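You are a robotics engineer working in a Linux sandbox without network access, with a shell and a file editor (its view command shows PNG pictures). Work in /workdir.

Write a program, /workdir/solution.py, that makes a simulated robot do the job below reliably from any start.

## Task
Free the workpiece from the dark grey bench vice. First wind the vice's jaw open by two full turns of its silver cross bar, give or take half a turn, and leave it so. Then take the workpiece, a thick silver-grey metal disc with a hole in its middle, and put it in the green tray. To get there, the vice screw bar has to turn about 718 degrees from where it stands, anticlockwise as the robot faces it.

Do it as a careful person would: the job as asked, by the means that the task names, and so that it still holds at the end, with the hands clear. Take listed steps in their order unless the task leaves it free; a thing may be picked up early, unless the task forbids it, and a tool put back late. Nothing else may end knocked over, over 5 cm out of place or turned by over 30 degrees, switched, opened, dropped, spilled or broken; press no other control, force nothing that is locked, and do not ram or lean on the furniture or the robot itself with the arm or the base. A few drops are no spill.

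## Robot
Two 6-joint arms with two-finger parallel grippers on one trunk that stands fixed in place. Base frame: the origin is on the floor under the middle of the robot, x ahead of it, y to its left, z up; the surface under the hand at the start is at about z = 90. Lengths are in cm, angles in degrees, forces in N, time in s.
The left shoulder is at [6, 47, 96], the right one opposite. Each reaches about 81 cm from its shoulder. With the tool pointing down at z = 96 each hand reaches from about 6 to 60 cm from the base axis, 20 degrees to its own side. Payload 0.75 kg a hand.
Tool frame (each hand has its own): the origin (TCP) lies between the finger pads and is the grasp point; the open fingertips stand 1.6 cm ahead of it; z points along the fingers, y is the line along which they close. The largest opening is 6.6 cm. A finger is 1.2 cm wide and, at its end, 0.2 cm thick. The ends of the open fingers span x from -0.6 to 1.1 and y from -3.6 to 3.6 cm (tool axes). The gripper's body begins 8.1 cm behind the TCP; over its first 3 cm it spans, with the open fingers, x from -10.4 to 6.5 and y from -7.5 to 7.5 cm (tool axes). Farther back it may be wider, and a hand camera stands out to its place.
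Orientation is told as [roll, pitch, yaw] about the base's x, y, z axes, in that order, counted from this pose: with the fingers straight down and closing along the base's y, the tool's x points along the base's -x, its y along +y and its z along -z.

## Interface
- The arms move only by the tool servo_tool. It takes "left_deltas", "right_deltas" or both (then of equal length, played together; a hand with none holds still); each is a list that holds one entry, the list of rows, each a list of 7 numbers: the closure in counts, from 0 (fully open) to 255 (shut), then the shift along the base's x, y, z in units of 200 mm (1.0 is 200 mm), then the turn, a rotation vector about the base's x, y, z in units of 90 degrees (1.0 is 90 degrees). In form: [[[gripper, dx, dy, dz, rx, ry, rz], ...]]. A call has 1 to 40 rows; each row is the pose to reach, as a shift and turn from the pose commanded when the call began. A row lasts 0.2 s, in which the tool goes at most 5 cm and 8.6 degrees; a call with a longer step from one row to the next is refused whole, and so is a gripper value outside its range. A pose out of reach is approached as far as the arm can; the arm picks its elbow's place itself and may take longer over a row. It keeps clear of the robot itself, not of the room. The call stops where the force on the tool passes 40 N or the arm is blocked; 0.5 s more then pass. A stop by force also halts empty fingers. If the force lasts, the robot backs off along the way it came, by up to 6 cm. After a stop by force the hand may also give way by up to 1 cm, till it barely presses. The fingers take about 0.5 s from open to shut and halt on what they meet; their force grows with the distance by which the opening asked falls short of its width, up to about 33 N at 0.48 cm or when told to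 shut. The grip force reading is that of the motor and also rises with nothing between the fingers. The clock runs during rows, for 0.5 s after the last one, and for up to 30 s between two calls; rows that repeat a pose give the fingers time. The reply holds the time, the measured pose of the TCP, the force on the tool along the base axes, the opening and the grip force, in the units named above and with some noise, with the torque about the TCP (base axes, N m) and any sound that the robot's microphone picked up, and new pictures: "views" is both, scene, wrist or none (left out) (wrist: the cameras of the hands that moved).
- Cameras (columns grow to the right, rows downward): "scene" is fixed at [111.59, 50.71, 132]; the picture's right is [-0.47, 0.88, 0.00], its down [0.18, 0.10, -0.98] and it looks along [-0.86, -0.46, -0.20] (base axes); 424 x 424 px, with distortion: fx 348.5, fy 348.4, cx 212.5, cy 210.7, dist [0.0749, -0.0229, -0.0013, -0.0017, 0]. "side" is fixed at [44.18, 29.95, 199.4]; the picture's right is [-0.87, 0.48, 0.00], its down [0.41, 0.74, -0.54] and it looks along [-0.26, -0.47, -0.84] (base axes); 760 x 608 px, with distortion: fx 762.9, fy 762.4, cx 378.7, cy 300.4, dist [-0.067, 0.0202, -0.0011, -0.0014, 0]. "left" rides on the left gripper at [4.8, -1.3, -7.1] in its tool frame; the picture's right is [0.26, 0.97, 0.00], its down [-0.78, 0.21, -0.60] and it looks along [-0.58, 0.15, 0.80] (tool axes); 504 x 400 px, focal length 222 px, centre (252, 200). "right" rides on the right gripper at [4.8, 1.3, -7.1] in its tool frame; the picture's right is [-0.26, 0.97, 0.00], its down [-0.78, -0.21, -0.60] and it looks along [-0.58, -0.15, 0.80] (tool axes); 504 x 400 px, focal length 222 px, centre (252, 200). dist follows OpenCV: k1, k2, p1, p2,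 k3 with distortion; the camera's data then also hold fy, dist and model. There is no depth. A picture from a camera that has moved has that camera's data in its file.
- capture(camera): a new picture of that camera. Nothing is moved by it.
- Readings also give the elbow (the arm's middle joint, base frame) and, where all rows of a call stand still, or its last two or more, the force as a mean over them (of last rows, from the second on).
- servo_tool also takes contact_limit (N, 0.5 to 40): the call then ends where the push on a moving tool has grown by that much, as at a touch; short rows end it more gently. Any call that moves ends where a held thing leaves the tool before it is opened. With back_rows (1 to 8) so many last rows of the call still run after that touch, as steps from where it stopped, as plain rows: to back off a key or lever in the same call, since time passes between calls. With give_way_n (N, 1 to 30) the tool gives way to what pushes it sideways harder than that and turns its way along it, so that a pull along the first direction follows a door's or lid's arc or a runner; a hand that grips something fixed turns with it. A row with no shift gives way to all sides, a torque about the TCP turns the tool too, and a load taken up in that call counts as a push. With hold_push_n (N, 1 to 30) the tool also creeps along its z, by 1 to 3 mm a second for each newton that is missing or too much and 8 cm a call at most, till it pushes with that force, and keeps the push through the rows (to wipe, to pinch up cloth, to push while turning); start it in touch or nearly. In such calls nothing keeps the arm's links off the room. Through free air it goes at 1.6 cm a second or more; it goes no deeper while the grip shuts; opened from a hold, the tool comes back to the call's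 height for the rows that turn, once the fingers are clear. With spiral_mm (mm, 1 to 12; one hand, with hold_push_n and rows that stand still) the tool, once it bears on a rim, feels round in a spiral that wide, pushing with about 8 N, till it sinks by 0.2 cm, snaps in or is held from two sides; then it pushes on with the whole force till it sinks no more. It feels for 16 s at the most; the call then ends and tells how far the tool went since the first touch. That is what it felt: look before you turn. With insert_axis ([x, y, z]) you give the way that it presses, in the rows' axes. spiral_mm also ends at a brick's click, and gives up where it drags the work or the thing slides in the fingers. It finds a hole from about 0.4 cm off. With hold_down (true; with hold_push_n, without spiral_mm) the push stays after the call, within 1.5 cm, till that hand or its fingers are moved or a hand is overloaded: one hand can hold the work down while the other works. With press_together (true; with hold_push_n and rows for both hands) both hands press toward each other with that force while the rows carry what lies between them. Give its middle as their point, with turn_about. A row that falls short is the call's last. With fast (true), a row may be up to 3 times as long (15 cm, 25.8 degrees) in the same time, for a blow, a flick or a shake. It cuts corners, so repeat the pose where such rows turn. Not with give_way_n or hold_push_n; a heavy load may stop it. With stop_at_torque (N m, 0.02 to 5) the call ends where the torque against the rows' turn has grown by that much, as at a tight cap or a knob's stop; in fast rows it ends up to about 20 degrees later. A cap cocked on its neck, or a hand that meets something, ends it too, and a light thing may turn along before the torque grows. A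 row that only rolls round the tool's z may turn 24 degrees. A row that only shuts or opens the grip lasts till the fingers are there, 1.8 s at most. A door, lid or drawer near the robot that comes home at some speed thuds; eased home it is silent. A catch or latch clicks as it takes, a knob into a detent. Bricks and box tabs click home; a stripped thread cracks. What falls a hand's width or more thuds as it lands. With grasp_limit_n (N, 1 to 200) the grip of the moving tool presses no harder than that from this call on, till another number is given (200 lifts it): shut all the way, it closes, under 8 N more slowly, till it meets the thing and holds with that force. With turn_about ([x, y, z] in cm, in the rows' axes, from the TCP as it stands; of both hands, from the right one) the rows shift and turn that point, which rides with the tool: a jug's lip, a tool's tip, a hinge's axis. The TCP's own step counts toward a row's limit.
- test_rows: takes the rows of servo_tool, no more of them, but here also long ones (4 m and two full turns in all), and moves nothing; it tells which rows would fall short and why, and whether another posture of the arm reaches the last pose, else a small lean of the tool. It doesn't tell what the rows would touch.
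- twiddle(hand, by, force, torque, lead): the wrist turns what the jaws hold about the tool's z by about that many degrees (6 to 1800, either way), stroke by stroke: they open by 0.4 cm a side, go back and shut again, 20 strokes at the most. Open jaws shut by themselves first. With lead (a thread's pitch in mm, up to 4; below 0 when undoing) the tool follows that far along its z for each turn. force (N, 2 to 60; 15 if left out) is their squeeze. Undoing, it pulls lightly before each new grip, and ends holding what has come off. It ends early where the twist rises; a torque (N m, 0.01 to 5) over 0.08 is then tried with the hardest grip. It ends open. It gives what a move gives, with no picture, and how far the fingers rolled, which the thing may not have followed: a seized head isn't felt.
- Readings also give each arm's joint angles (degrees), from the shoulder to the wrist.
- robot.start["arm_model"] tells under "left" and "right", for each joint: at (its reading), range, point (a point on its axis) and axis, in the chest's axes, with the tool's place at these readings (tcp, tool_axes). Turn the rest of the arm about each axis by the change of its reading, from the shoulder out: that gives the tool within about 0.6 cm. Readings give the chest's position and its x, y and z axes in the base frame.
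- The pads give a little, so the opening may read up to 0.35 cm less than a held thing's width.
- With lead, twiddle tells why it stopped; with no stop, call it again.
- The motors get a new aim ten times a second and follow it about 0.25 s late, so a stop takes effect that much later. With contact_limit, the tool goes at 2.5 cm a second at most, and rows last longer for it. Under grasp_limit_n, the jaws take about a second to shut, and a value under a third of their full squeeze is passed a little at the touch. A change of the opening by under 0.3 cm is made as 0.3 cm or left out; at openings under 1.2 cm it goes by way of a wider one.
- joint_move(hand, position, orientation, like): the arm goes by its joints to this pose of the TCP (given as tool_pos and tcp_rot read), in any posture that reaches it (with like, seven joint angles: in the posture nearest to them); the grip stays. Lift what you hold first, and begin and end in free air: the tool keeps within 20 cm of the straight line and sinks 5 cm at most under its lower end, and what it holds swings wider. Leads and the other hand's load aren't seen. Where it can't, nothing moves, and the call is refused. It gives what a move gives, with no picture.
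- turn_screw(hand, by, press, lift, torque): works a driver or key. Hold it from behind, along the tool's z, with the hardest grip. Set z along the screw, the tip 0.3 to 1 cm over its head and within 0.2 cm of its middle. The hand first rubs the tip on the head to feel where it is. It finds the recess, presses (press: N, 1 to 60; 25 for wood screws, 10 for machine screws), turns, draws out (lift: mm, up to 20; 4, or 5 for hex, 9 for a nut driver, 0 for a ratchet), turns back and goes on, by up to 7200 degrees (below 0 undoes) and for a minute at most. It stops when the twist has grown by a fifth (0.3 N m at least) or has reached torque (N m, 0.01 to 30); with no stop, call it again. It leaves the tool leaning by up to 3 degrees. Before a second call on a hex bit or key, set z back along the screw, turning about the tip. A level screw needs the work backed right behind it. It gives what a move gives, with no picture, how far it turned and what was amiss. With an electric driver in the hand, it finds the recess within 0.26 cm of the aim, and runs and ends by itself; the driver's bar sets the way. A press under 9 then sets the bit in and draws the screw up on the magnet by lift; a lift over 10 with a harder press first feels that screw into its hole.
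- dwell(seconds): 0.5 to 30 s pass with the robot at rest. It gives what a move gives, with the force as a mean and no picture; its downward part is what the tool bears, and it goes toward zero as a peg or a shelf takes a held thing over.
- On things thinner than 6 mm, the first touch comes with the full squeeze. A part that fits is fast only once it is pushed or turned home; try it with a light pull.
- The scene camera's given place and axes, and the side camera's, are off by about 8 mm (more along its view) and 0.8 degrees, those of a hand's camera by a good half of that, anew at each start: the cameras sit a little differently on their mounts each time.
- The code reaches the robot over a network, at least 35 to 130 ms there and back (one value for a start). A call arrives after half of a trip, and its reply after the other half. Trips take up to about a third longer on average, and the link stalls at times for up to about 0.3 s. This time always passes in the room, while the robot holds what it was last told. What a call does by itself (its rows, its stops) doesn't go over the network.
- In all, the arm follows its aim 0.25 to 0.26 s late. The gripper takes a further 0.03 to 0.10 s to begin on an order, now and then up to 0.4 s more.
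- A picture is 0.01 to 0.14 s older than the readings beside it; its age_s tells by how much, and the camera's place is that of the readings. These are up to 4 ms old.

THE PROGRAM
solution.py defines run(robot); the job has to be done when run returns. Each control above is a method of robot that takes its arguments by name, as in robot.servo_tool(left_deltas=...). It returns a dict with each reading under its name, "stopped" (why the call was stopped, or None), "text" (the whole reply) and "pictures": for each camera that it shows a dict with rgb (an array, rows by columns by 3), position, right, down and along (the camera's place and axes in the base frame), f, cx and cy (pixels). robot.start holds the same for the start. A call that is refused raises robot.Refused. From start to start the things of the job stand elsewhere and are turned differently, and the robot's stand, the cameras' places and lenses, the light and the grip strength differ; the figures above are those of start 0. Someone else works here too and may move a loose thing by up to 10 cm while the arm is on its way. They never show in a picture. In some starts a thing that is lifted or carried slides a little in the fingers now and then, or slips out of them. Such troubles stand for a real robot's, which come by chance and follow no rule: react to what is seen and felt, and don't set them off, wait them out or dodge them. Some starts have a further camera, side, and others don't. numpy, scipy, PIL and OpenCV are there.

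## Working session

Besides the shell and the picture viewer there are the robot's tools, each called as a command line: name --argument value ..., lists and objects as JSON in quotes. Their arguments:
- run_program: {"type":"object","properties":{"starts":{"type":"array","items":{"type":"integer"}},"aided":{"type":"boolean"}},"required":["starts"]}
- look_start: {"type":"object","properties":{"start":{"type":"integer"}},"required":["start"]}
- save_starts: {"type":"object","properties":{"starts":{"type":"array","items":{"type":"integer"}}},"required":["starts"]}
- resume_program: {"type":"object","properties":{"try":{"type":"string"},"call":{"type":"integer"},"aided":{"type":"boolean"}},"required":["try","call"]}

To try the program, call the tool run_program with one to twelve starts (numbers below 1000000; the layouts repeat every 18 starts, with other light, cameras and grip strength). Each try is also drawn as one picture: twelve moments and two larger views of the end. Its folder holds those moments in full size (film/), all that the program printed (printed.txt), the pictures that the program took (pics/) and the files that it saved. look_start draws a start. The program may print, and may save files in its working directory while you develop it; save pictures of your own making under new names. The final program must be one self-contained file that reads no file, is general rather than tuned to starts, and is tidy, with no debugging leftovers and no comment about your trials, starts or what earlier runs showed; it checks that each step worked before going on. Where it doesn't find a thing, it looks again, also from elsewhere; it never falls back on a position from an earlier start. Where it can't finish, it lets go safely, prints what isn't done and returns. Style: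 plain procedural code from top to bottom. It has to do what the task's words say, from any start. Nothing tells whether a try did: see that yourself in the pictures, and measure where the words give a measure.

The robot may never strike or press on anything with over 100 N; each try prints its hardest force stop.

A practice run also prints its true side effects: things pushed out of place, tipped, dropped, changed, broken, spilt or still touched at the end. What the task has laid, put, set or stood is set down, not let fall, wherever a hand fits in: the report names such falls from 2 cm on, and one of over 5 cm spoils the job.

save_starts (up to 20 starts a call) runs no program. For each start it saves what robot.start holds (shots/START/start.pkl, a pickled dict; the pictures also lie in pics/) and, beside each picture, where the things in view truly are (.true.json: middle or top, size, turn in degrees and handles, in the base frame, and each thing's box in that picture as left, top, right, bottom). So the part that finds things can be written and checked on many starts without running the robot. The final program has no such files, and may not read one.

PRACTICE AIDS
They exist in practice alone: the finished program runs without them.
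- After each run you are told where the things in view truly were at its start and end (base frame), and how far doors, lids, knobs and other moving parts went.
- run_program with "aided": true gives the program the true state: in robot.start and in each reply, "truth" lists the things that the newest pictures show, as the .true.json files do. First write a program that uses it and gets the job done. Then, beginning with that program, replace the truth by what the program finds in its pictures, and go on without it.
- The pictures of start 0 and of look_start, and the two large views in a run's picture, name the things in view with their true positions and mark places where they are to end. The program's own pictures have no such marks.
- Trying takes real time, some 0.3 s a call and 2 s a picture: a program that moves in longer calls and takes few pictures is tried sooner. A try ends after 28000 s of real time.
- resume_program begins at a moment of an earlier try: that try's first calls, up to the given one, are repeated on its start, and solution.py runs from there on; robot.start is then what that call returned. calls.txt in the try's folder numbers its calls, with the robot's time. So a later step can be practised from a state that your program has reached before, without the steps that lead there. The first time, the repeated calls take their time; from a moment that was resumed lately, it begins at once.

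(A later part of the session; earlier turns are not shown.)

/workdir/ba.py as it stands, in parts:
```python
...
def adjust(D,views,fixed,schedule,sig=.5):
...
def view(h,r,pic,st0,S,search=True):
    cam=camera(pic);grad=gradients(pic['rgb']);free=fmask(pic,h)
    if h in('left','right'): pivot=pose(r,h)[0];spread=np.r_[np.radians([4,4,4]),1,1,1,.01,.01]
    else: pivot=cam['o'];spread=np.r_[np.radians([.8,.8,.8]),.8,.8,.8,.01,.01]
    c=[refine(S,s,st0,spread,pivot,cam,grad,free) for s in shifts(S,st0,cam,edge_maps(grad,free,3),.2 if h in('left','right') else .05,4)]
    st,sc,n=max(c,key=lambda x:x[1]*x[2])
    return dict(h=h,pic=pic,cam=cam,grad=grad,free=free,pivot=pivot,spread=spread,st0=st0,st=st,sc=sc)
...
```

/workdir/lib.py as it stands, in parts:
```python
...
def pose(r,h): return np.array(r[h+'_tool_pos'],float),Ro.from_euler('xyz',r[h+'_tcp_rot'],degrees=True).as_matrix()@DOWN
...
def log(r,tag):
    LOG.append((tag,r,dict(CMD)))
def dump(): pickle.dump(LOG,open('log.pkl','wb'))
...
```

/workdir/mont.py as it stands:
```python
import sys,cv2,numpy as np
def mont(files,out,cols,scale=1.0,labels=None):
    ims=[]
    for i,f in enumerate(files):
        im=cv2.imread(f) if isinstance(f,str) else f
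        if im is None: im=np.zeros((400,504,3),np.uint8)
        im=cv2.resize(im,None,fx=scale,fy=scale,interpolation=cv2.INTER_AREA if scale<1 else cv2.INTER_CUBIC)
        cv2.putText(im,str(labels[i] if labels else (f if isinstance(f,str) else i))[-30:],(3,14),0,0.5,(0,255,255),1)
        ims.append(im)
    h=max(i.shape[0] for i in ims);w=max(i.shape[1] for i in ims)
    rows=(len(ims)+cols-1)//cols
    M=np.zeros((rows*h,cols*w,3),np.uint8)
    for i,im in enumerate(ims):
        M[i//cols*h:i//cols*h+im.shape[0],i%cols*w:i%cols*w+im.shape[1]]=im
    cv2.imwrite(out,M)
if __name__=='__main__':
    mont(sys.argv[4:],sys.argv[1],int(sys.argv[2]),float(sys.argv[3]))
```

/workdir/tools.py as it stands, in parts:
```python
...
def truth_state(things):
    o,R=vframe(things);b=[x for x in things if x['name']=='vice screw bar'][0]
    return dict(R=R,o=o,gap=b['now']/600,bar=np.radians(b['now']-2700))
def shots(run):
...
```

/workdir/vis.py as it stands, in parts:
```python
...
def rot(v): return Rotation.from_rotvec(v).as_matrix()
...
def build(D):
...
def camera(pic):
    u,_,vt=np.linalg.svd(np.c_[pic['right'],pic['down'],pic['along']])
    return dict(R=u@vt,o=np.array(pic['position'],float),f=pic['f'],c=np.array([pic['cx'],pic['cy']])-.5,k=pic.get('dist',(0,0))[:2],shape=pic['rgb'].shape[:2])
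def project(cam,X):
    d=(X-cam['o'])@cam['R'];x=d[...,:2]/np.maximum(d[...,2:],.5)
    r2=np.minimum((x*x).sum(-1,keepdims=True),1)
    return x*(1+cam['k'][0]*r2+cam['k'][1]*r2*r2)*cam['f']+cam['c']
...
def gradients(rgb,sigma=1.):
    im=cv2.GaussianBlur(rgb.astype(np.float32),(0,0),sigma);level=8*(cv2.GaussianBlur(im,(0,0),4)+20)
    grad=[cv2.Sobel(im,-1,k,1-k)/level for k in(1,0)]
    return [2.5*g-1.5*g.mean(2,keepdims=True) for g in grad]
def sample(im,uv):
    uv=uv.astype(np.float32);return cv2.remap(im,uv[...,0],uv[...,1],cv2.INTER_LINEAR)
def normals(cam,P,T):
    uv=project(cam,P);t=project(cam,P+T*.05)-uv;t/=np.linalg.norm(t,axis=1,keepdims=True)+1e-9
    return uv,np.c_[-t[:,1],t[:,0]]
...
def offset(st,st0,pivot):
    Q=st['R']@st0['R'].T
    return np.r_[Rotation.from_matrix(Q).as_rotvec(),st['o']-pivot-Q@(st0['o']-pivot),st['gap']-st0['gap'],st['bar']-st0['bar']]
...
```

View /workdir/v/a.png

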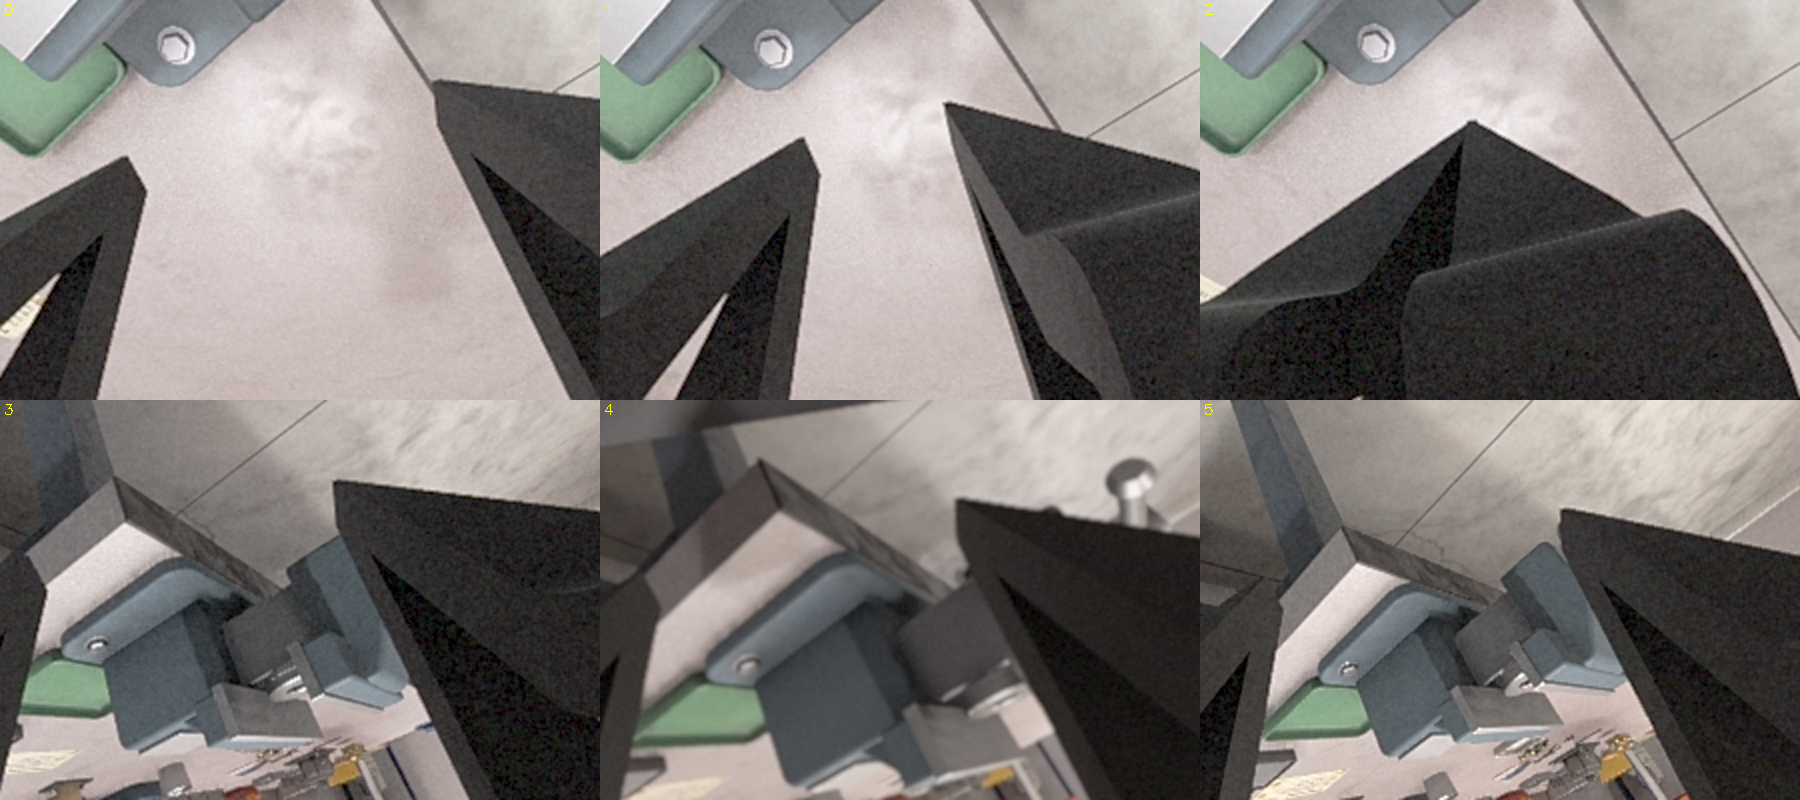

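```bash
cd /workdir; cat > t4.py <<'E'
from tools import *
from scipy.optimize import least_squares
from scipy.sparse import lil_matrix
def toolcam(r,h):
    p,R=pose(r,h);c=camera(r['pictures'][h]);return dict(c,R=R.T@c['R'],o=R.T@(c['o']-p))
L=pickle.load(open('runs/005_start4/log.pkl','rb'))
print(np.array([toolcam(r,'left')['o'] for t,r,c in L if 'left' in r['pictures']])[::5].T)
groups=[]
for s in(2,5,9,13):
    L=pickle.load(open(f'runs/006_start{s}/log.pkl','rb'))
    for h in('left','right'):
        groups.append([(toolcam(r,h),r[h+'_grip_width'],gradients(r['pictures'][h]['rgb']),r['pictures'][h]) for t,r,c in L if t=='finger' and h in r['pictures'] and r[h+'_grip_width']>2.5])
for f in sorted(glob.glob('shots/*/start.pkl')):
    r=pickle.load(open(f,'rb'));groups.append([(toolcam(r,'left'),r['left_grip_width'],gradients(r['pictures']['left']['rgb']),r['pictures']['left'])])
def pts(x,w):
    A=x[0:3];B=x[3:6];A2=np.r_[x[6:8],-1];B2=np.r_[x[8:10],-1];P=[];T=[]
    for s in(1,-1):
        for a,b,f in((A,A2,np.linspace(.04,1,20)),(B,B2,np.linspace(.04,1,20)),(A,B,np.linspace(.25,.75,5))):
            m=np.array([1,s,1]);P.append((a+f[:,None]*(b-a)+[0,w/2,0])*m);T.append(np.tile((b-a)*m,(len(f),1)))
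    return np.vstack(P),np.vstack(T)
def cam2(c,d): return dict(c,R=rot(d[:3])@c['R'],o=c['o']+d[3:])
x=np.array([.6,.05,1.6,-.6,0,1.6,1.3,1.2,-1.3,0]);ds=np.zeros((len(groups),6));free=np.ones((400,504),np.float32)
sp=np.r_[np.radians([.3]*3),.25,.25,.25]
for it,reach in enumerate([25,15,10,6,3,2]):
    obs=[]
    for gi,g in enumerate(groups):
        for c,w,grad,pic in g:
            P,T=pts(x,w);uv,n=normals(cam2(c,ds[gi]),P,T)
            im=cv2.GaussianBlur(pic['rgb'].mean(2).astype(np.float32),(0,0),1);t=np.arange(-reach,reach+.1,.25)
            q=uv[:,None]+t[:,None]*n[:,None];gr=np.abs(sample(im,q+n[:,None]*.5)-sample(im,q-n[:,None]*.5))
            k=gr.argmax(1);ok=(gr.max(1)>6)&(uv[:,0]>5)&(uv[:,0]<498)&(uv[:,1]<394)
            obs.append((gi,c,w,uv+t[k][:,None]*n,n,ok))
    def f(z):
        x=z[:10];ds=z[10:].reshape(-1,6)
        return np.concatenate([((project(cam2(c,ds[gi]),pts(x,w)[0])-q)*n).sum(1)*ok for gi,c,w,q,n,ok in obs]+[(ds/sp).ravel(),[(x[2]-x[5])*20,x[4]*20,x[9]*20,(x[6]-1.3)*3]])
    sm=lil_matrix((len(f(np.r_[x,ds.ravel()])),10+ds.size));sm[:,:10]=1
    for i,o in enumerate(obs): sm[i*90:i*90+90,10+6*o[0]:16+6*o[0]]=1
    for i in range(ds.size): sm[len(obs)*90+i,10+i]=1
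    r=least_squares(f,np.r_[x,ds.ravel()],loss='soft_l1',jac_sparsity=sm,x_scale='jac',max_nfev=25);x=r.x[:10];ds=r.x[10:].reshape(-1,6);print(x,np.median(np.abs(r.fun)))
print(ds[:8,3:],ds[:,3:].mean(0),ds[:,3:].std(0),np.degrees(ds[:,:3].std(0)))
o=np.array([g[0][0]['o'] for g in groups[8:]]);print(o.std(0),(o+ds[8:,3:]).std(0))
ims=[]
for gi,k in((1,0),(1,2),(2,1),(9,0)):
    c,w,grad,pic=groups[gi][k];im=cv2.resize((255*(pic['rgb'][...,::-1]/255)**.6).astype(np.uint8),None,fx=2,fy=2)
    for q in (project(cam2(c,ds[gi]),pts(x,w)[0])+.5)*2: cv2.circle(im,(int(q[0]),int(q[1])),1,(0,0,255),-1)
    ims.append(im[200:600,150:950])
mont(ims,'v/a.png',2)
E
time python3 t4.py
```

```text
[[ 4.59  5.01  4.73  5.01  4.59  4.68  4.95  5.01  4.6 ]
 [-1.17 -1.23 -1.09 -1.34 -1.27 -1.16 -1.17 -1.36 -1.34]
 [-7.06 -7.03 -7.04 -7.02 -7.02 -7.03 -7.03 -7.03 -7.02]]
[ 0.65 -0.    1.72 -0.4   0.02  1.62  1.21  1.16 -1.31  0.25] 0.32491875383463437
[ 0.65  0.04  1.79 -0.31 -0.01  1.64  1.22  1.27 -1.31  0.29] 0.2404664211826794
[ 0.66  0.04  1.75 -0.31 -0.02  1.6   1.22  1.25 -1.29  0.28] 0.24783842125558994
[ 0.66  0.05  1.79 -0.31  0.    1.66  1.23  1.28 -1.27  0.27] 0.21897142802755143
[ 0.66  0.05  1.8  -0.31  0.    1.68  1.23  1.29 -1.25  0.25] 0.22491270287594844
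[ 0.66  0.05  1.8  -0.32  0.    1.68  1.23  1.29 -1.25  0.26] 0.23413245700267987
[[-1.23  0.25  0.82]
 [-0.33  0.32  0.25]
 [ 0.5   0.24 -0.47]
 [-0.32 -0.17  0.44]
 [ 0.34 -0.07 -0.36]
 [ 0.67 -0.14  0.11]
 [ 0.13 -0.27 -0.22]
 [ 0.13  0.09  0.6 ]] [-0.04 -0.03 -0.01] [0.53 0.22 0.42] [0.19 0.12 0.29]
[0.13 0.12 0.04] [0.46 0.25 0.4 ]
real	0m23.039s
user	0m22.675s
sys	0m0.435s
```

View /workdir/v/a.png

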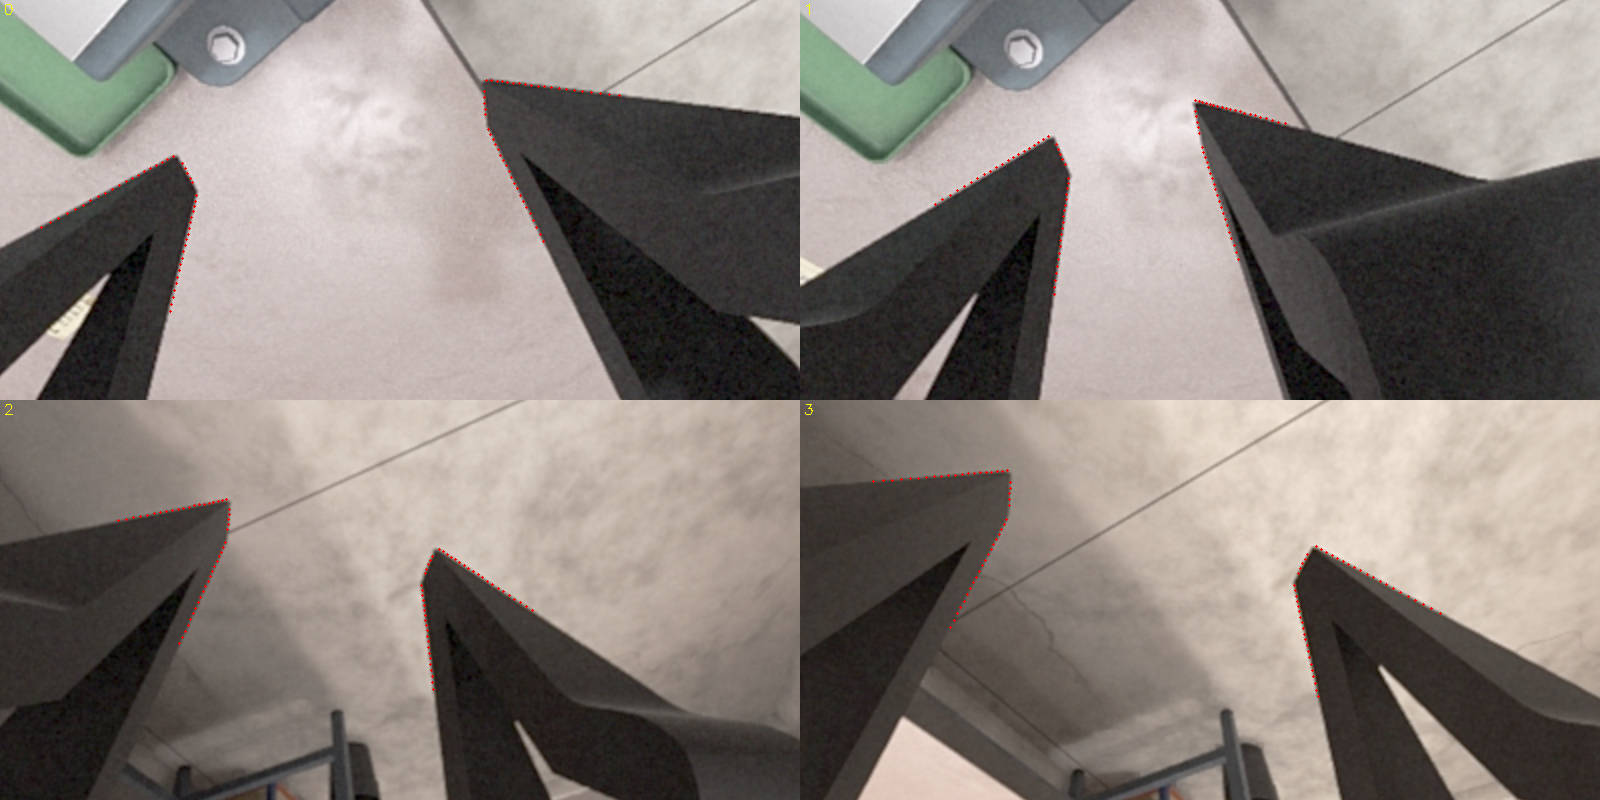

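```bash
cd /workdir; cat > ba3.py <<'E'
from ba import *
D=pickle.load(open('D2.pkl','rb'));D.update(mu0=.74,dw0=9.4,hu=8.85,mu=5.55)
S=build(D);views=[]
for run,a,n in[('runs/003_start0',0,14),('runs/005_start0',0,22),('runs/005_start4',0,16),('runs/006_start2',-4,-2),('runs/006_start13',-4,-1),('runs/006_start9',-3,-1)]:
    for tag,h,r,pic,st0 in shots(run)[a:n]:
        views.append(view(h,r,pic,st0,S))
for s in range(18):
    d=pickle.load(open(f'shots/{s}/start.pkl','rb'));st0=truth_state(json.load(open(f'shots/{s}/pics/000_side.true.json'))['things'])
    views.append(view('side',d,d['pictures']['side'],st0,S))
D=adjust(D,views,['axw','dw1','du','cu','hr','cr','kr','kl','mu0','dw0'],[2,1.5,1.5,1.5,1,1,1,1,1,1])
print({k:round(float(v),2) for k,v in D.items()});pickle.dump(D,open('D3.pkl','wb'))
print('range error side',np.mean([offset(v['st'],v['st0'],v['pivot'])[3:6]@v['cam']['R'][:,2] for v in views[-18:]]))
ims=[]
for s in (1,4,6,13,15):
  d=pickle.load(open(f'shots/{s}/start.pkl','rb'))
  for c in('scene','side','right'):
    im=cv2.GaussianBlur(d['pictures'][c]['rgb'].astype(np.float32),(0,0),1.5)+8;l=np.log(im);l=l-l.mean(2,keepdims=True);l-=np.median(l.reshape(-1,3),0)
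    ims.append(cv2.resize(np.clip(128+l[...,::-1]*400,0,255).astype(np.uint8),(380,304)))
mont(ims[0::3]+ims[1::3]+ims[2::3],'v/a.png',5)
E
time python3 ba3.py | tail -3
```

```text
1 0.642 0.0
{'pt': 0.71, 'ph': 7.06, 'pw0': 9.2, 'pw1': 12.38, 'ju': 2.46, 'jh': 6.86, 'jw0': 9.3, 'jw1': 12.18, 'bu0': -11.48, 'bu1': -1.08, 'bh': 3.88, 'bw': 8.92, 'au0': -10.86, 'au1': -6.66, 'ah': 2.76, 'aw': 9.4, 'ru0': -5.71, 'ru1': -2.97, 'rw': 12.11, 'rh': 3.68, 'su0': -11.94, 'su1': 0.78, 'sh': 8.46, 'sw': 1.15, 'sr': 1.93, 'lh': 2.35, 'lw0': 3.51, 'lw1': 8.46, 'mu': 5.57, 'mu1': 3.49, 'mw0': 2.98, 'mw1': 11.93, 'mw2': 8.54, 'mh': 3.68, 'mh2': 3.7, 'mu0': 0.74, 'mw3': 2.96, 'hr': 1.51, 'hu': 8.72, 'cu': 7.56, 'cr': 0.51, 'cl': 7.56, 'kr': 0.85, 'kl': 0.89, 'dv': 0.52, 'dw0': 9.4, 'dw1': 9.9, 'dr': 2.23, 'du': -2.25, 'axw': 5.8}
range error side -0.3203296193816157
real	1m25.365s
user	1m38.417s
sys	0m1.586s
```

View /workdir/v/a.png

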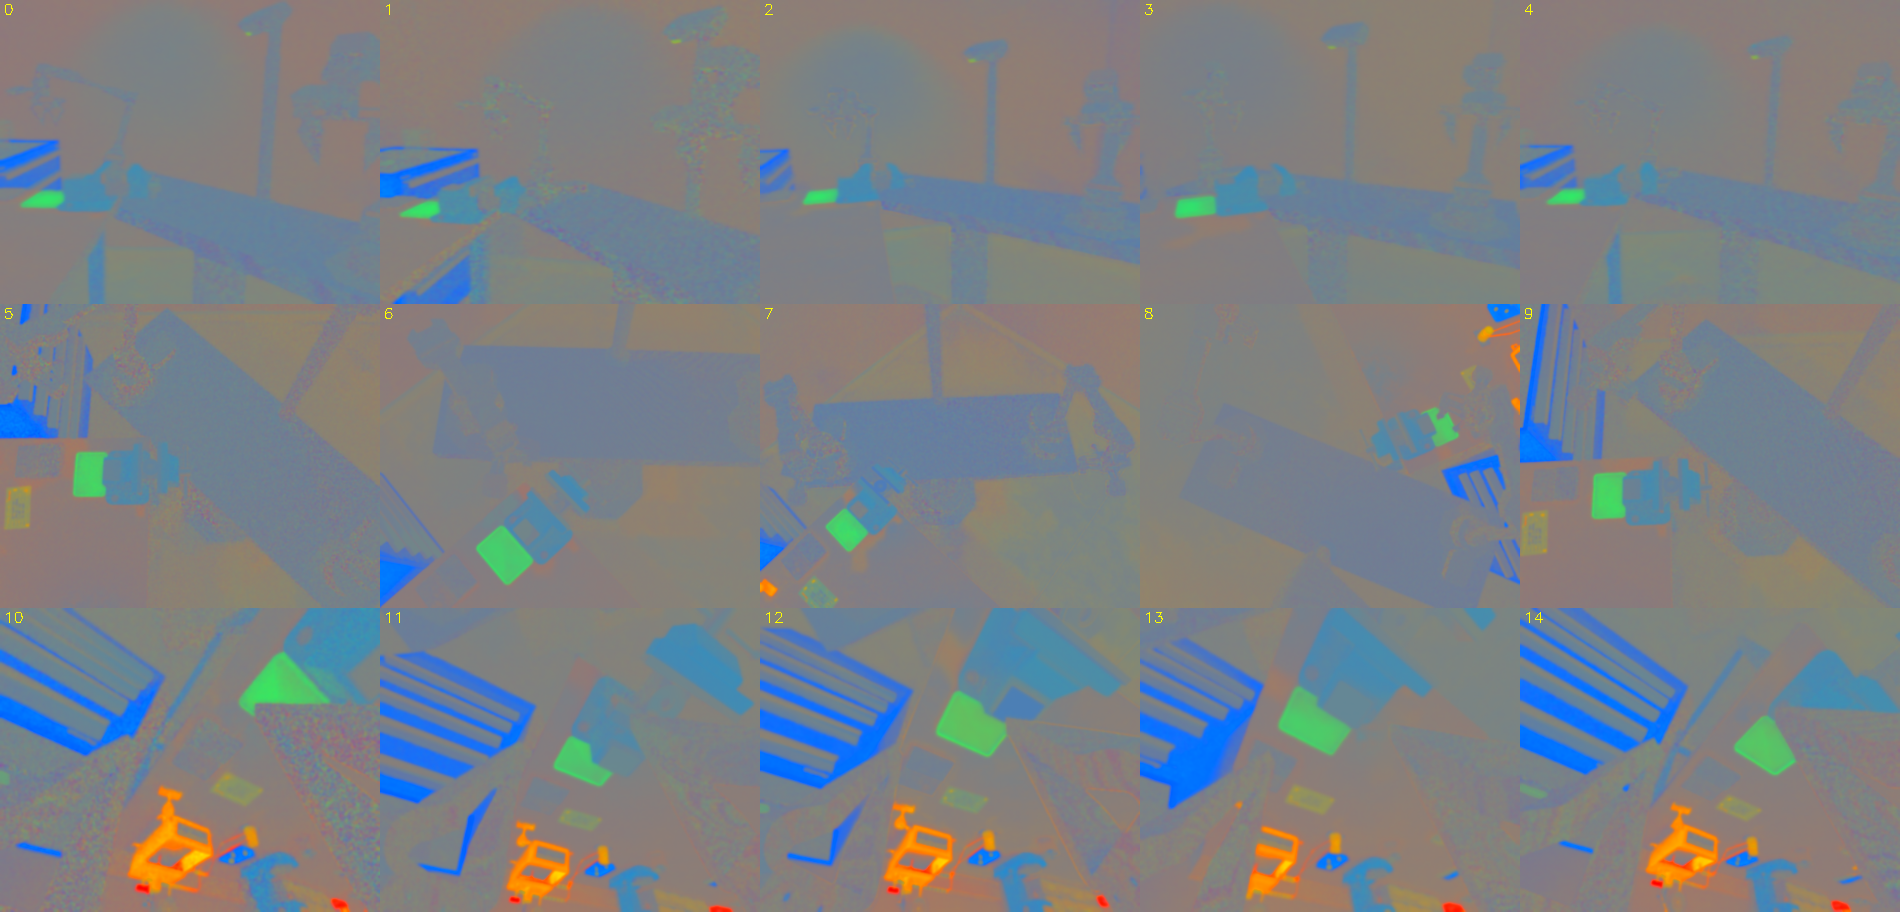

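```bash
cd /workdir; ls; wc -l *.py; cat vis.py
```

```text
D.pkl
D2.pkl
D3.pkl
ba.py
ba2.py
ba3.py
crop.py
exp1.py
exp2.py
exp3.py
exp4.py
fits.pkl
kin.py
lib.py
mont.py
pics
rect.py
runs
shots
solution.py
start0
summ.py
t1.py
t2.py
t3.py
t4.py
tools.py
v
vis.py
   54 ba.py
   13 ba2.py
   19 ba3.py
   20 crop.py
   18 exp1.py
   21 exp2.py
   34 exp3.py
   15 exp4.py
   26 kin.py
   37 lib.py
   17 mont.py
   34 rect.py
   52 solution.py
    8 summ.py
   14 t1.py
   11 t2.py
   10 t3.py
   47 t4.py
   35 tools.py
  153 vis.py
  638 total
import cv2
import numpy as np
from scipy.spatial import ConvexHull
from scipy.spatial.transform import Rotation
def rot(v): return Rotation.from_rotvec(v).as_matrix()
def solid(points,part='fixed',crease=25):
    points=np.asarray(points,float);hull=ConvexHull(points)
    planes,face=np.unique(hull.equations.round(5),axis=0,return_inverse=True);face=face.ravel()
    edges=[]
    for i,(tri,near) in enumerate(zip(hull.simplices,hull.neighbors)):
        for k in range(3):
            if near[k]>i and face[i]!=face[near[k]]:
                edges.append((tri[k-1],tri[k-2],face[i],face[near[k]]))
    e=np.array(edges)
    sharp=(planes[e[:,2],:3]*planes[e[:,3],:3]).sum(1)<np.cos(np.radians(crease))
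    return dict(planes=planes,a=points[e[:,0]],b=points[e[:,1]],faces=e[:,2:],sharp=sharp,part=part)
def prism(profile,half): return [(u,s*half,w) for u,w in profile for s in(-1,1)]
def box(u0,u1,half,w0,w1): return prism([(u,w) for u in(u0,u1) for w in(w0,w1)],half)
def lathe(axis,centre,profile,n=24):
    a=np.arange(n)*2*np.pi/n
    return np.vstack([np.roll(np.c_[np.full(n,h),r*np.cos(a),r*np.sin(a)],axis,1) for h,r in profile])+centre
def slab(u0,u1,half,radius,w0,w1):
    return np.vstack([lathe(2,(u,v,0),[(w0,radius),(w1,radius)],16) for u in(u0+radius,u1-radius) for v in(radius-half,half-radius)])
D0=dict(pt=.8,ph=7.25,pw0=8.2,pw1=11.5,ju=2.5,jh=7.,jw0=8.4,jw1=11.3,bu0=-12,bu1=-1.2,bh=3.9,bw=8.8,au0=-11,au1=-6.7,ah=2.75,aw=9.1,
 ru0=-5.7,ru1=-3.,rw=11.1,rh=3.6,su0=-11.5,su1=.8,sh=8.3,sw=1.2,sr=2.,lh=2.4,lw0=3.6,lw1=8.6,mu=6.,mu1=3.3,mw0=2.6,mw1=11.1,mw2=7.5,mh=3.6,mh2=3.4,mu0=1.,mw3=3.,
 hr=1.5,hu=9.2,cu=7.56,cr=.5,cl=7.3,kr=.9,kl=.9,dv=.5,dw0=8.7,dw1=9.9,dr=2.3,du=-2.25,axw=5.8)
def build(D):
    g=type('D',(),D)
    S=[solid(box(-g.pt,0,g.ph,g.pw0,g.pw1)),solid(box(-g.ju,-g.pt,g.jh,g.jw0,g.jw1)),solid(box(g.bu0,g.bu1,g.bh,g.sw,g.bw)),
       solid(box(g.au0,g.au1,g.ah,g.bw,g.aw)),solid(prism([(g.ru0,g.bw),(g.ru1,g.rw),(-g.ju,g.rw),(-g.ju,g.bw)],g.rh)),solid(slab(g.su0,g.su1,g.sh,g.sr,0,g.sw)),
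       solid(box(0,g.pt,g.ph,g.pw0,g.pw1),'jaw'),solid(box(g.pt,g.ju,g.jh,g.jw0,g.jw1),'jaw'),solid(box(-9,g.mu0,g.lh,g.lw0,g.lw1),'jaw'),
       solid(prism([(g.mu0,g.mw0),(g.mu0,g.mw1-.2),(g.mu1,g.mw1)],g.mh)+prism([(g.mu,g.mw3),(g.mu,g.mw2)],g.mh2),'jaw'),
       solid(lathe(0,(0,0,g.axw),[(g.mu,g.hr),(g.hu,g.hr)]),'jaw'),
       solid(lathe(1,(g.cu,0,g.axw),[(-g.cl,g.cr),(g.cl,g.cr)]),'bar')]
    for s in(-1,1): S.append(solid(lathe(1,(g.cu,s*g.cl,g.axw),[(-s*g.kl,g.cr)]+[(s*g.kr*np.sin(a),g.kr*np.cos(a)) for a in(-.5,0,.5,1,1.4)],16),'bar',80))
    S.append(solid(lathe(2,(g.du,g.dv,0),[(g.dw0,g.dr),(g.dw1,g.dr)],32),'jaw'))
    return S
AXW=5.8
def placed(part,st):
    """Rotation and origin of a part in the world."""
    R,o=st['R'],st['o']
    if part!='fixed': o=o+R[:,0]*st['gap']
    if part=='bar':
        Q=rot([st['bar'],0,0]);o=o+R@((np.eye(3)-Q)@[0,0,AXW]);R=R@Q
    return R,o
def camera(pic):
    u,_,vt=np.linalg.svd(np.c_[pic['right'],pic['down'],pic['along']])
    return dict(R=u@vt,o=np.array(pic['position'],float),f=pic['f'],c=np.array([pic['cx'],pic['cy']])-.5,k=pic.get('dist',(0,0))[:2],shape=pic['rgb'].shape[:2])
def project(cam,X):
    d=(X-cam['o'])@cam['R'];x=d[...,:2]/np.maximum(d[...,2:],.5)
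    r2=np.minimum((x*x).sum(-1,keepdims=True),1)
    return x*(1+cam['k'][0]*r2+cam['k'][1]*r2*r2)*cam['f']+cam['c']
def outline(solids,st,cam,step=4):
    """Visible edge points: place, direction, solid index."""
    P=[];T=[];I=[];W=[]
    for i,s in enumerate(solids):
        R,o=placed(s['part'],st);n=s['planes'][:,:3]@R.T;pl=np.c_[n,s['planes'][:,3]-n@o];W.append(pl)
        front=(pl[:,:3]@cam['o']+pl[:,3]>0)[s['faces']]
        keep=(front[:,0]!=front[:,1])|(front[:,0]&s['sharp'])
        a,b=s['a'][keep]@R.T+o,s['b'][keep]@R.T+o
        if not len(a): continue
        length=np.minimum(np.linalg.norm(project(cam,a)-project(cam,b),axis=1),500)/step
        end=np.cumsum(length);at=np.arange(.5,end[-1]);k=np.searchsorted(end,at)
        f=(1-(end[k]-at)/length[k])[:,None]
        P.append(a[k]+f*(b-a)[k]);T.append((b-a)[k]/np.linalg.norm((b-a)[k],axis=1,keepdims=True));I.append(np.full(len(k),i))
    P,T,I=np.vstack(P),np.vstack(T),np.hstack(I)
    ray=P-cam['o'];seen=ray@cam['R'][:,2]>1
    for i,pl in enumerate(W):
        h=pl[:,:3]@cam['o']+pl[:,3]+.01;dn=ray@pl[:,:3].T;dn[np.abs(dn)<1e-9]=1e-9;t=-h/dn
        enter=np.where(dn<0,t,0).max(1);leave=np.where(dn>0,t,1).min(1)
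        seen&=(enter>=leave)|(I==i)
    return P[seen],T[seen],I[seen]
def gradients(rgb,sigma=1.):
    im=cv2.GaussianBlur(rgb.astype(np.float32),(0,0),sigma);level=8*(cv2.GaussianBlur(im,(0,0),4)+20)
    grad=[cv2.Sobel(im,-1,k,1-k)/level for k in(1,0)]
    return [2.5*g-1.5*g.mean(2,keepdims=True) for g in grad]
def sample(im,uv):
    uv=uv.astype(np.float32);return cv2.remap(im,uv[...,0],uv[...,1],cv2.INTER_LINEAR)
def normals(cam,P,T):
    uv=project(cam,P);t=project(cam,P+T*.05)-uv;t/=np.linalg.norm(t,axis=1,keepdims=True)+1e-9
    return uv,np.c_[-t[:,1],t[:,0]]
def edge_peaks(grad,free,uv,n,reach):
    """Offsets along each normal and strength (0..1) of the edges there."""
    t=np.arange(-reach-1,reach+1.5);along=np.c_[n[:,1],-n[:,0]]
    across=0;wrong=0
    for s in(-1.5,0,1.5):
        q=(uv+along*s)[:,None]+t[:,None]*n[:,None]
        gx,gy=sample(grad[0],q),sample(grad[1],q)
        across=across+gx*n[:,:1,None]+gy*n[:,1:,None];wrong=wrong+gx*along[:,:1,None]+gy*along[:,1:,None]
    g=np.sqrt((across**2).mean(2))/3;w=np.sqrt((wrong**2).mean(2))/3
    l,m,r=g[:,:-2],g[:,1:-1],g[:,2:]
    peak=(m>l)&(m>=r)&(sample(free,uv[:,None]+t[1:-1,None]*n[:,None])>.99)
    off=t[1:-1]+np.clip((l-r)/(2*np.minimum(l-2*m+r,-1e-9)),-.5,.5)
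    return off,peak*m**2/(m**2+.02**2+9*w[:,1:-1]**2)
def nudged(st,d,pivot):
    Q=rot(d[:3]);return dict(st,R=Q@st['R'],o=pivot+Q@(st['o']-pivot)+d[3:6],gap=st['gap']+d[6],bar=st['bar']+d[7])
def jacobian(solids,st,cam,P,I,n,pivot):
    part=np.array([s['part'] for s in solids])[I];ax=st['R'][:,0];E=np.eye(3)
    moves=[np.cross(e,P-pivot) for e in E]+[P*0+e for e in E]+[(part!='fixed')[:,None]*ax,(part=='bar')[:,None]*np.cross(ax,P-st['o']-st['R'][:,2]*AXW)]
    uv=project(cam,P)
    return np.stack([((project(cam,P+m*1e-3)-uv)*n).sum(1)*1e3 for m in moves],1)
def offset(st,st0,pivot):
    Q=st['R']@st0['R'].T
    return np.r_[Rotation.from_matrix(Q).as_rotvec(),st['o']-pivot-Q@(st0['o']-pivot),st['gap']-st0['gap'],st['bar']-st0['bar']]
def refine(solids,st,prior,spread,pivot,cam,grad,free,widths=(4,2.5,1.5,1,1),full=False):
    for width in widths:
        P,T,I=outline(solids,st,cam);uv,n=normals(cam,P,T);ok=sample(free,uv[:,None])[:,0]>.99
        if ok.sum()<15: return st,0,0
        P,T,I,uv,n=P[ok],T[ok],I[ok],uv[ok],n[ok]
        off,strength=edge_peaks(grad,free,uv,n,int(3*width)+1)
        J=jacobian(solids,st,cam,P,I,n,pivot);d=np.zeros(8);e=offset(st,prior,pivot)
        for _ in range(4):
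            w=strength*np.exp(-.5*((off-(J@d)[:,None])/width)**2);tot=w.sum(1)
            target=(w*off).sum(1)/(tot+1e-9);wt=tot/(tot+.25)/(8*width**2)
            H=(J.T*wt)@J+np.diag(spread**-2.)
            d=np.linalg.solve(H,(J.T*wt)@target-e/spread**2)
        st=nudged(st,d,pivot)
    hit=(strength*np.exp(-.5*((off-(J@d)[:,None])/1.3)**2)).max(1)
    if full: return st,hit,dict(P=P,I=I,uv=uv,n=n,J=J,res=target-J@d,wt=tot/(tot+.25),H=H)
    return st,hit.mean(),len(hit)
def edge_maps(grad,free,blur):
    """For 12 directions: how near each pixel is to an edge of that direction, less the local clutter."""
    maps=[]
    for a in np.arange(12)*np.pi/12:
        c,s=np.cos(a),np.sin(a)
        g=((grad[0]*c+grad[1]*s)**2).mean(2);w=((grad[1]*c-grad[0]*s)**2).mean(2)
        m=(g/(g+.025**2+12*w)*free).astype(np.float32)
        m=cv2.GaussianBlur(cv2.dilate(cv2.GaussianBlur(m,(0,0),1),np.ones((blur,blur))),(0,0),blur/3)
        maps.append((m-.7*cv2.GaussianBlur(m,(0,0),3*blur+4))*free)
    return np.pad(np.array(maps,np.float32),((0,0),(1,1),(1,1)))
def votes(maps,uv,direction):
    k=np.round(direction/np.pi*12).astype(int)%12
    x=np.clip(uv[...,0]+1.5,0,maps.shape[2]-1).astype(int);y=np.clip(uv[...,1]+1.5,0,maps.shape[1]-1).astype(int)
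    return maps[k,y,x].sum(-1)
def shifts(solids,st,cam,maps,reach,count):
    """States that put the outline best on the picture's edges, by turning about the camera and changing the range."""
    P,T,_=outline(solids,st,cam,7);mid=P.mean(0);view=(mid-cam['o']);dist=np.linalg.norm(view);view/=dist
    e1=np.cross(view,cam['R'][:,1]);e1/=np.linalg.norm(e1);e2=np.cross(view,e1)
    g=np.arange(-reach,reach+1e-6,3/cam['f']);grid=np.array([a*e1+b*e2 for a in g for b in g if a*a+b*b<=reach**2])
    Q=rot(grid);found=[]
    for roll in np.radians([-6,-3,0,3,6]):
        for scale in(-.1,-.05,0,.05,.1):
            d=np.r_[view*roll,view*scale*dist,0,0];q=rot(d[:3]);X=(P-cam['o'])@q.T+d[3:6]
            _,n=normals(cam,X+cam['o'],T@q.T)
            v=votes(maps,project(cam,X@Q.transpose(0,2,1)+cam['o']),np.arctan2(n[:,1],n[:,0])[None])*(1+scale)
            for k in np.argsort(-v)[:6]: found.append((v[k],grid[k],d))
    found.sort(key=lambda x:-x[0]);out=[];used=[]
    for v,w,d in found:
        key=np.r_[w*cam['f']/5,d[:3]/.09,d[3:6]/dist/.09]
        if all(np.linalg.norm(key-u)>1 for u in used):
            used.append(key);out.append(nudged(nudged(st,d,cam['o']),np.r_[w,0,0,0,0,0],cam['o']))
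            if len(out)==count: break
    return out
```

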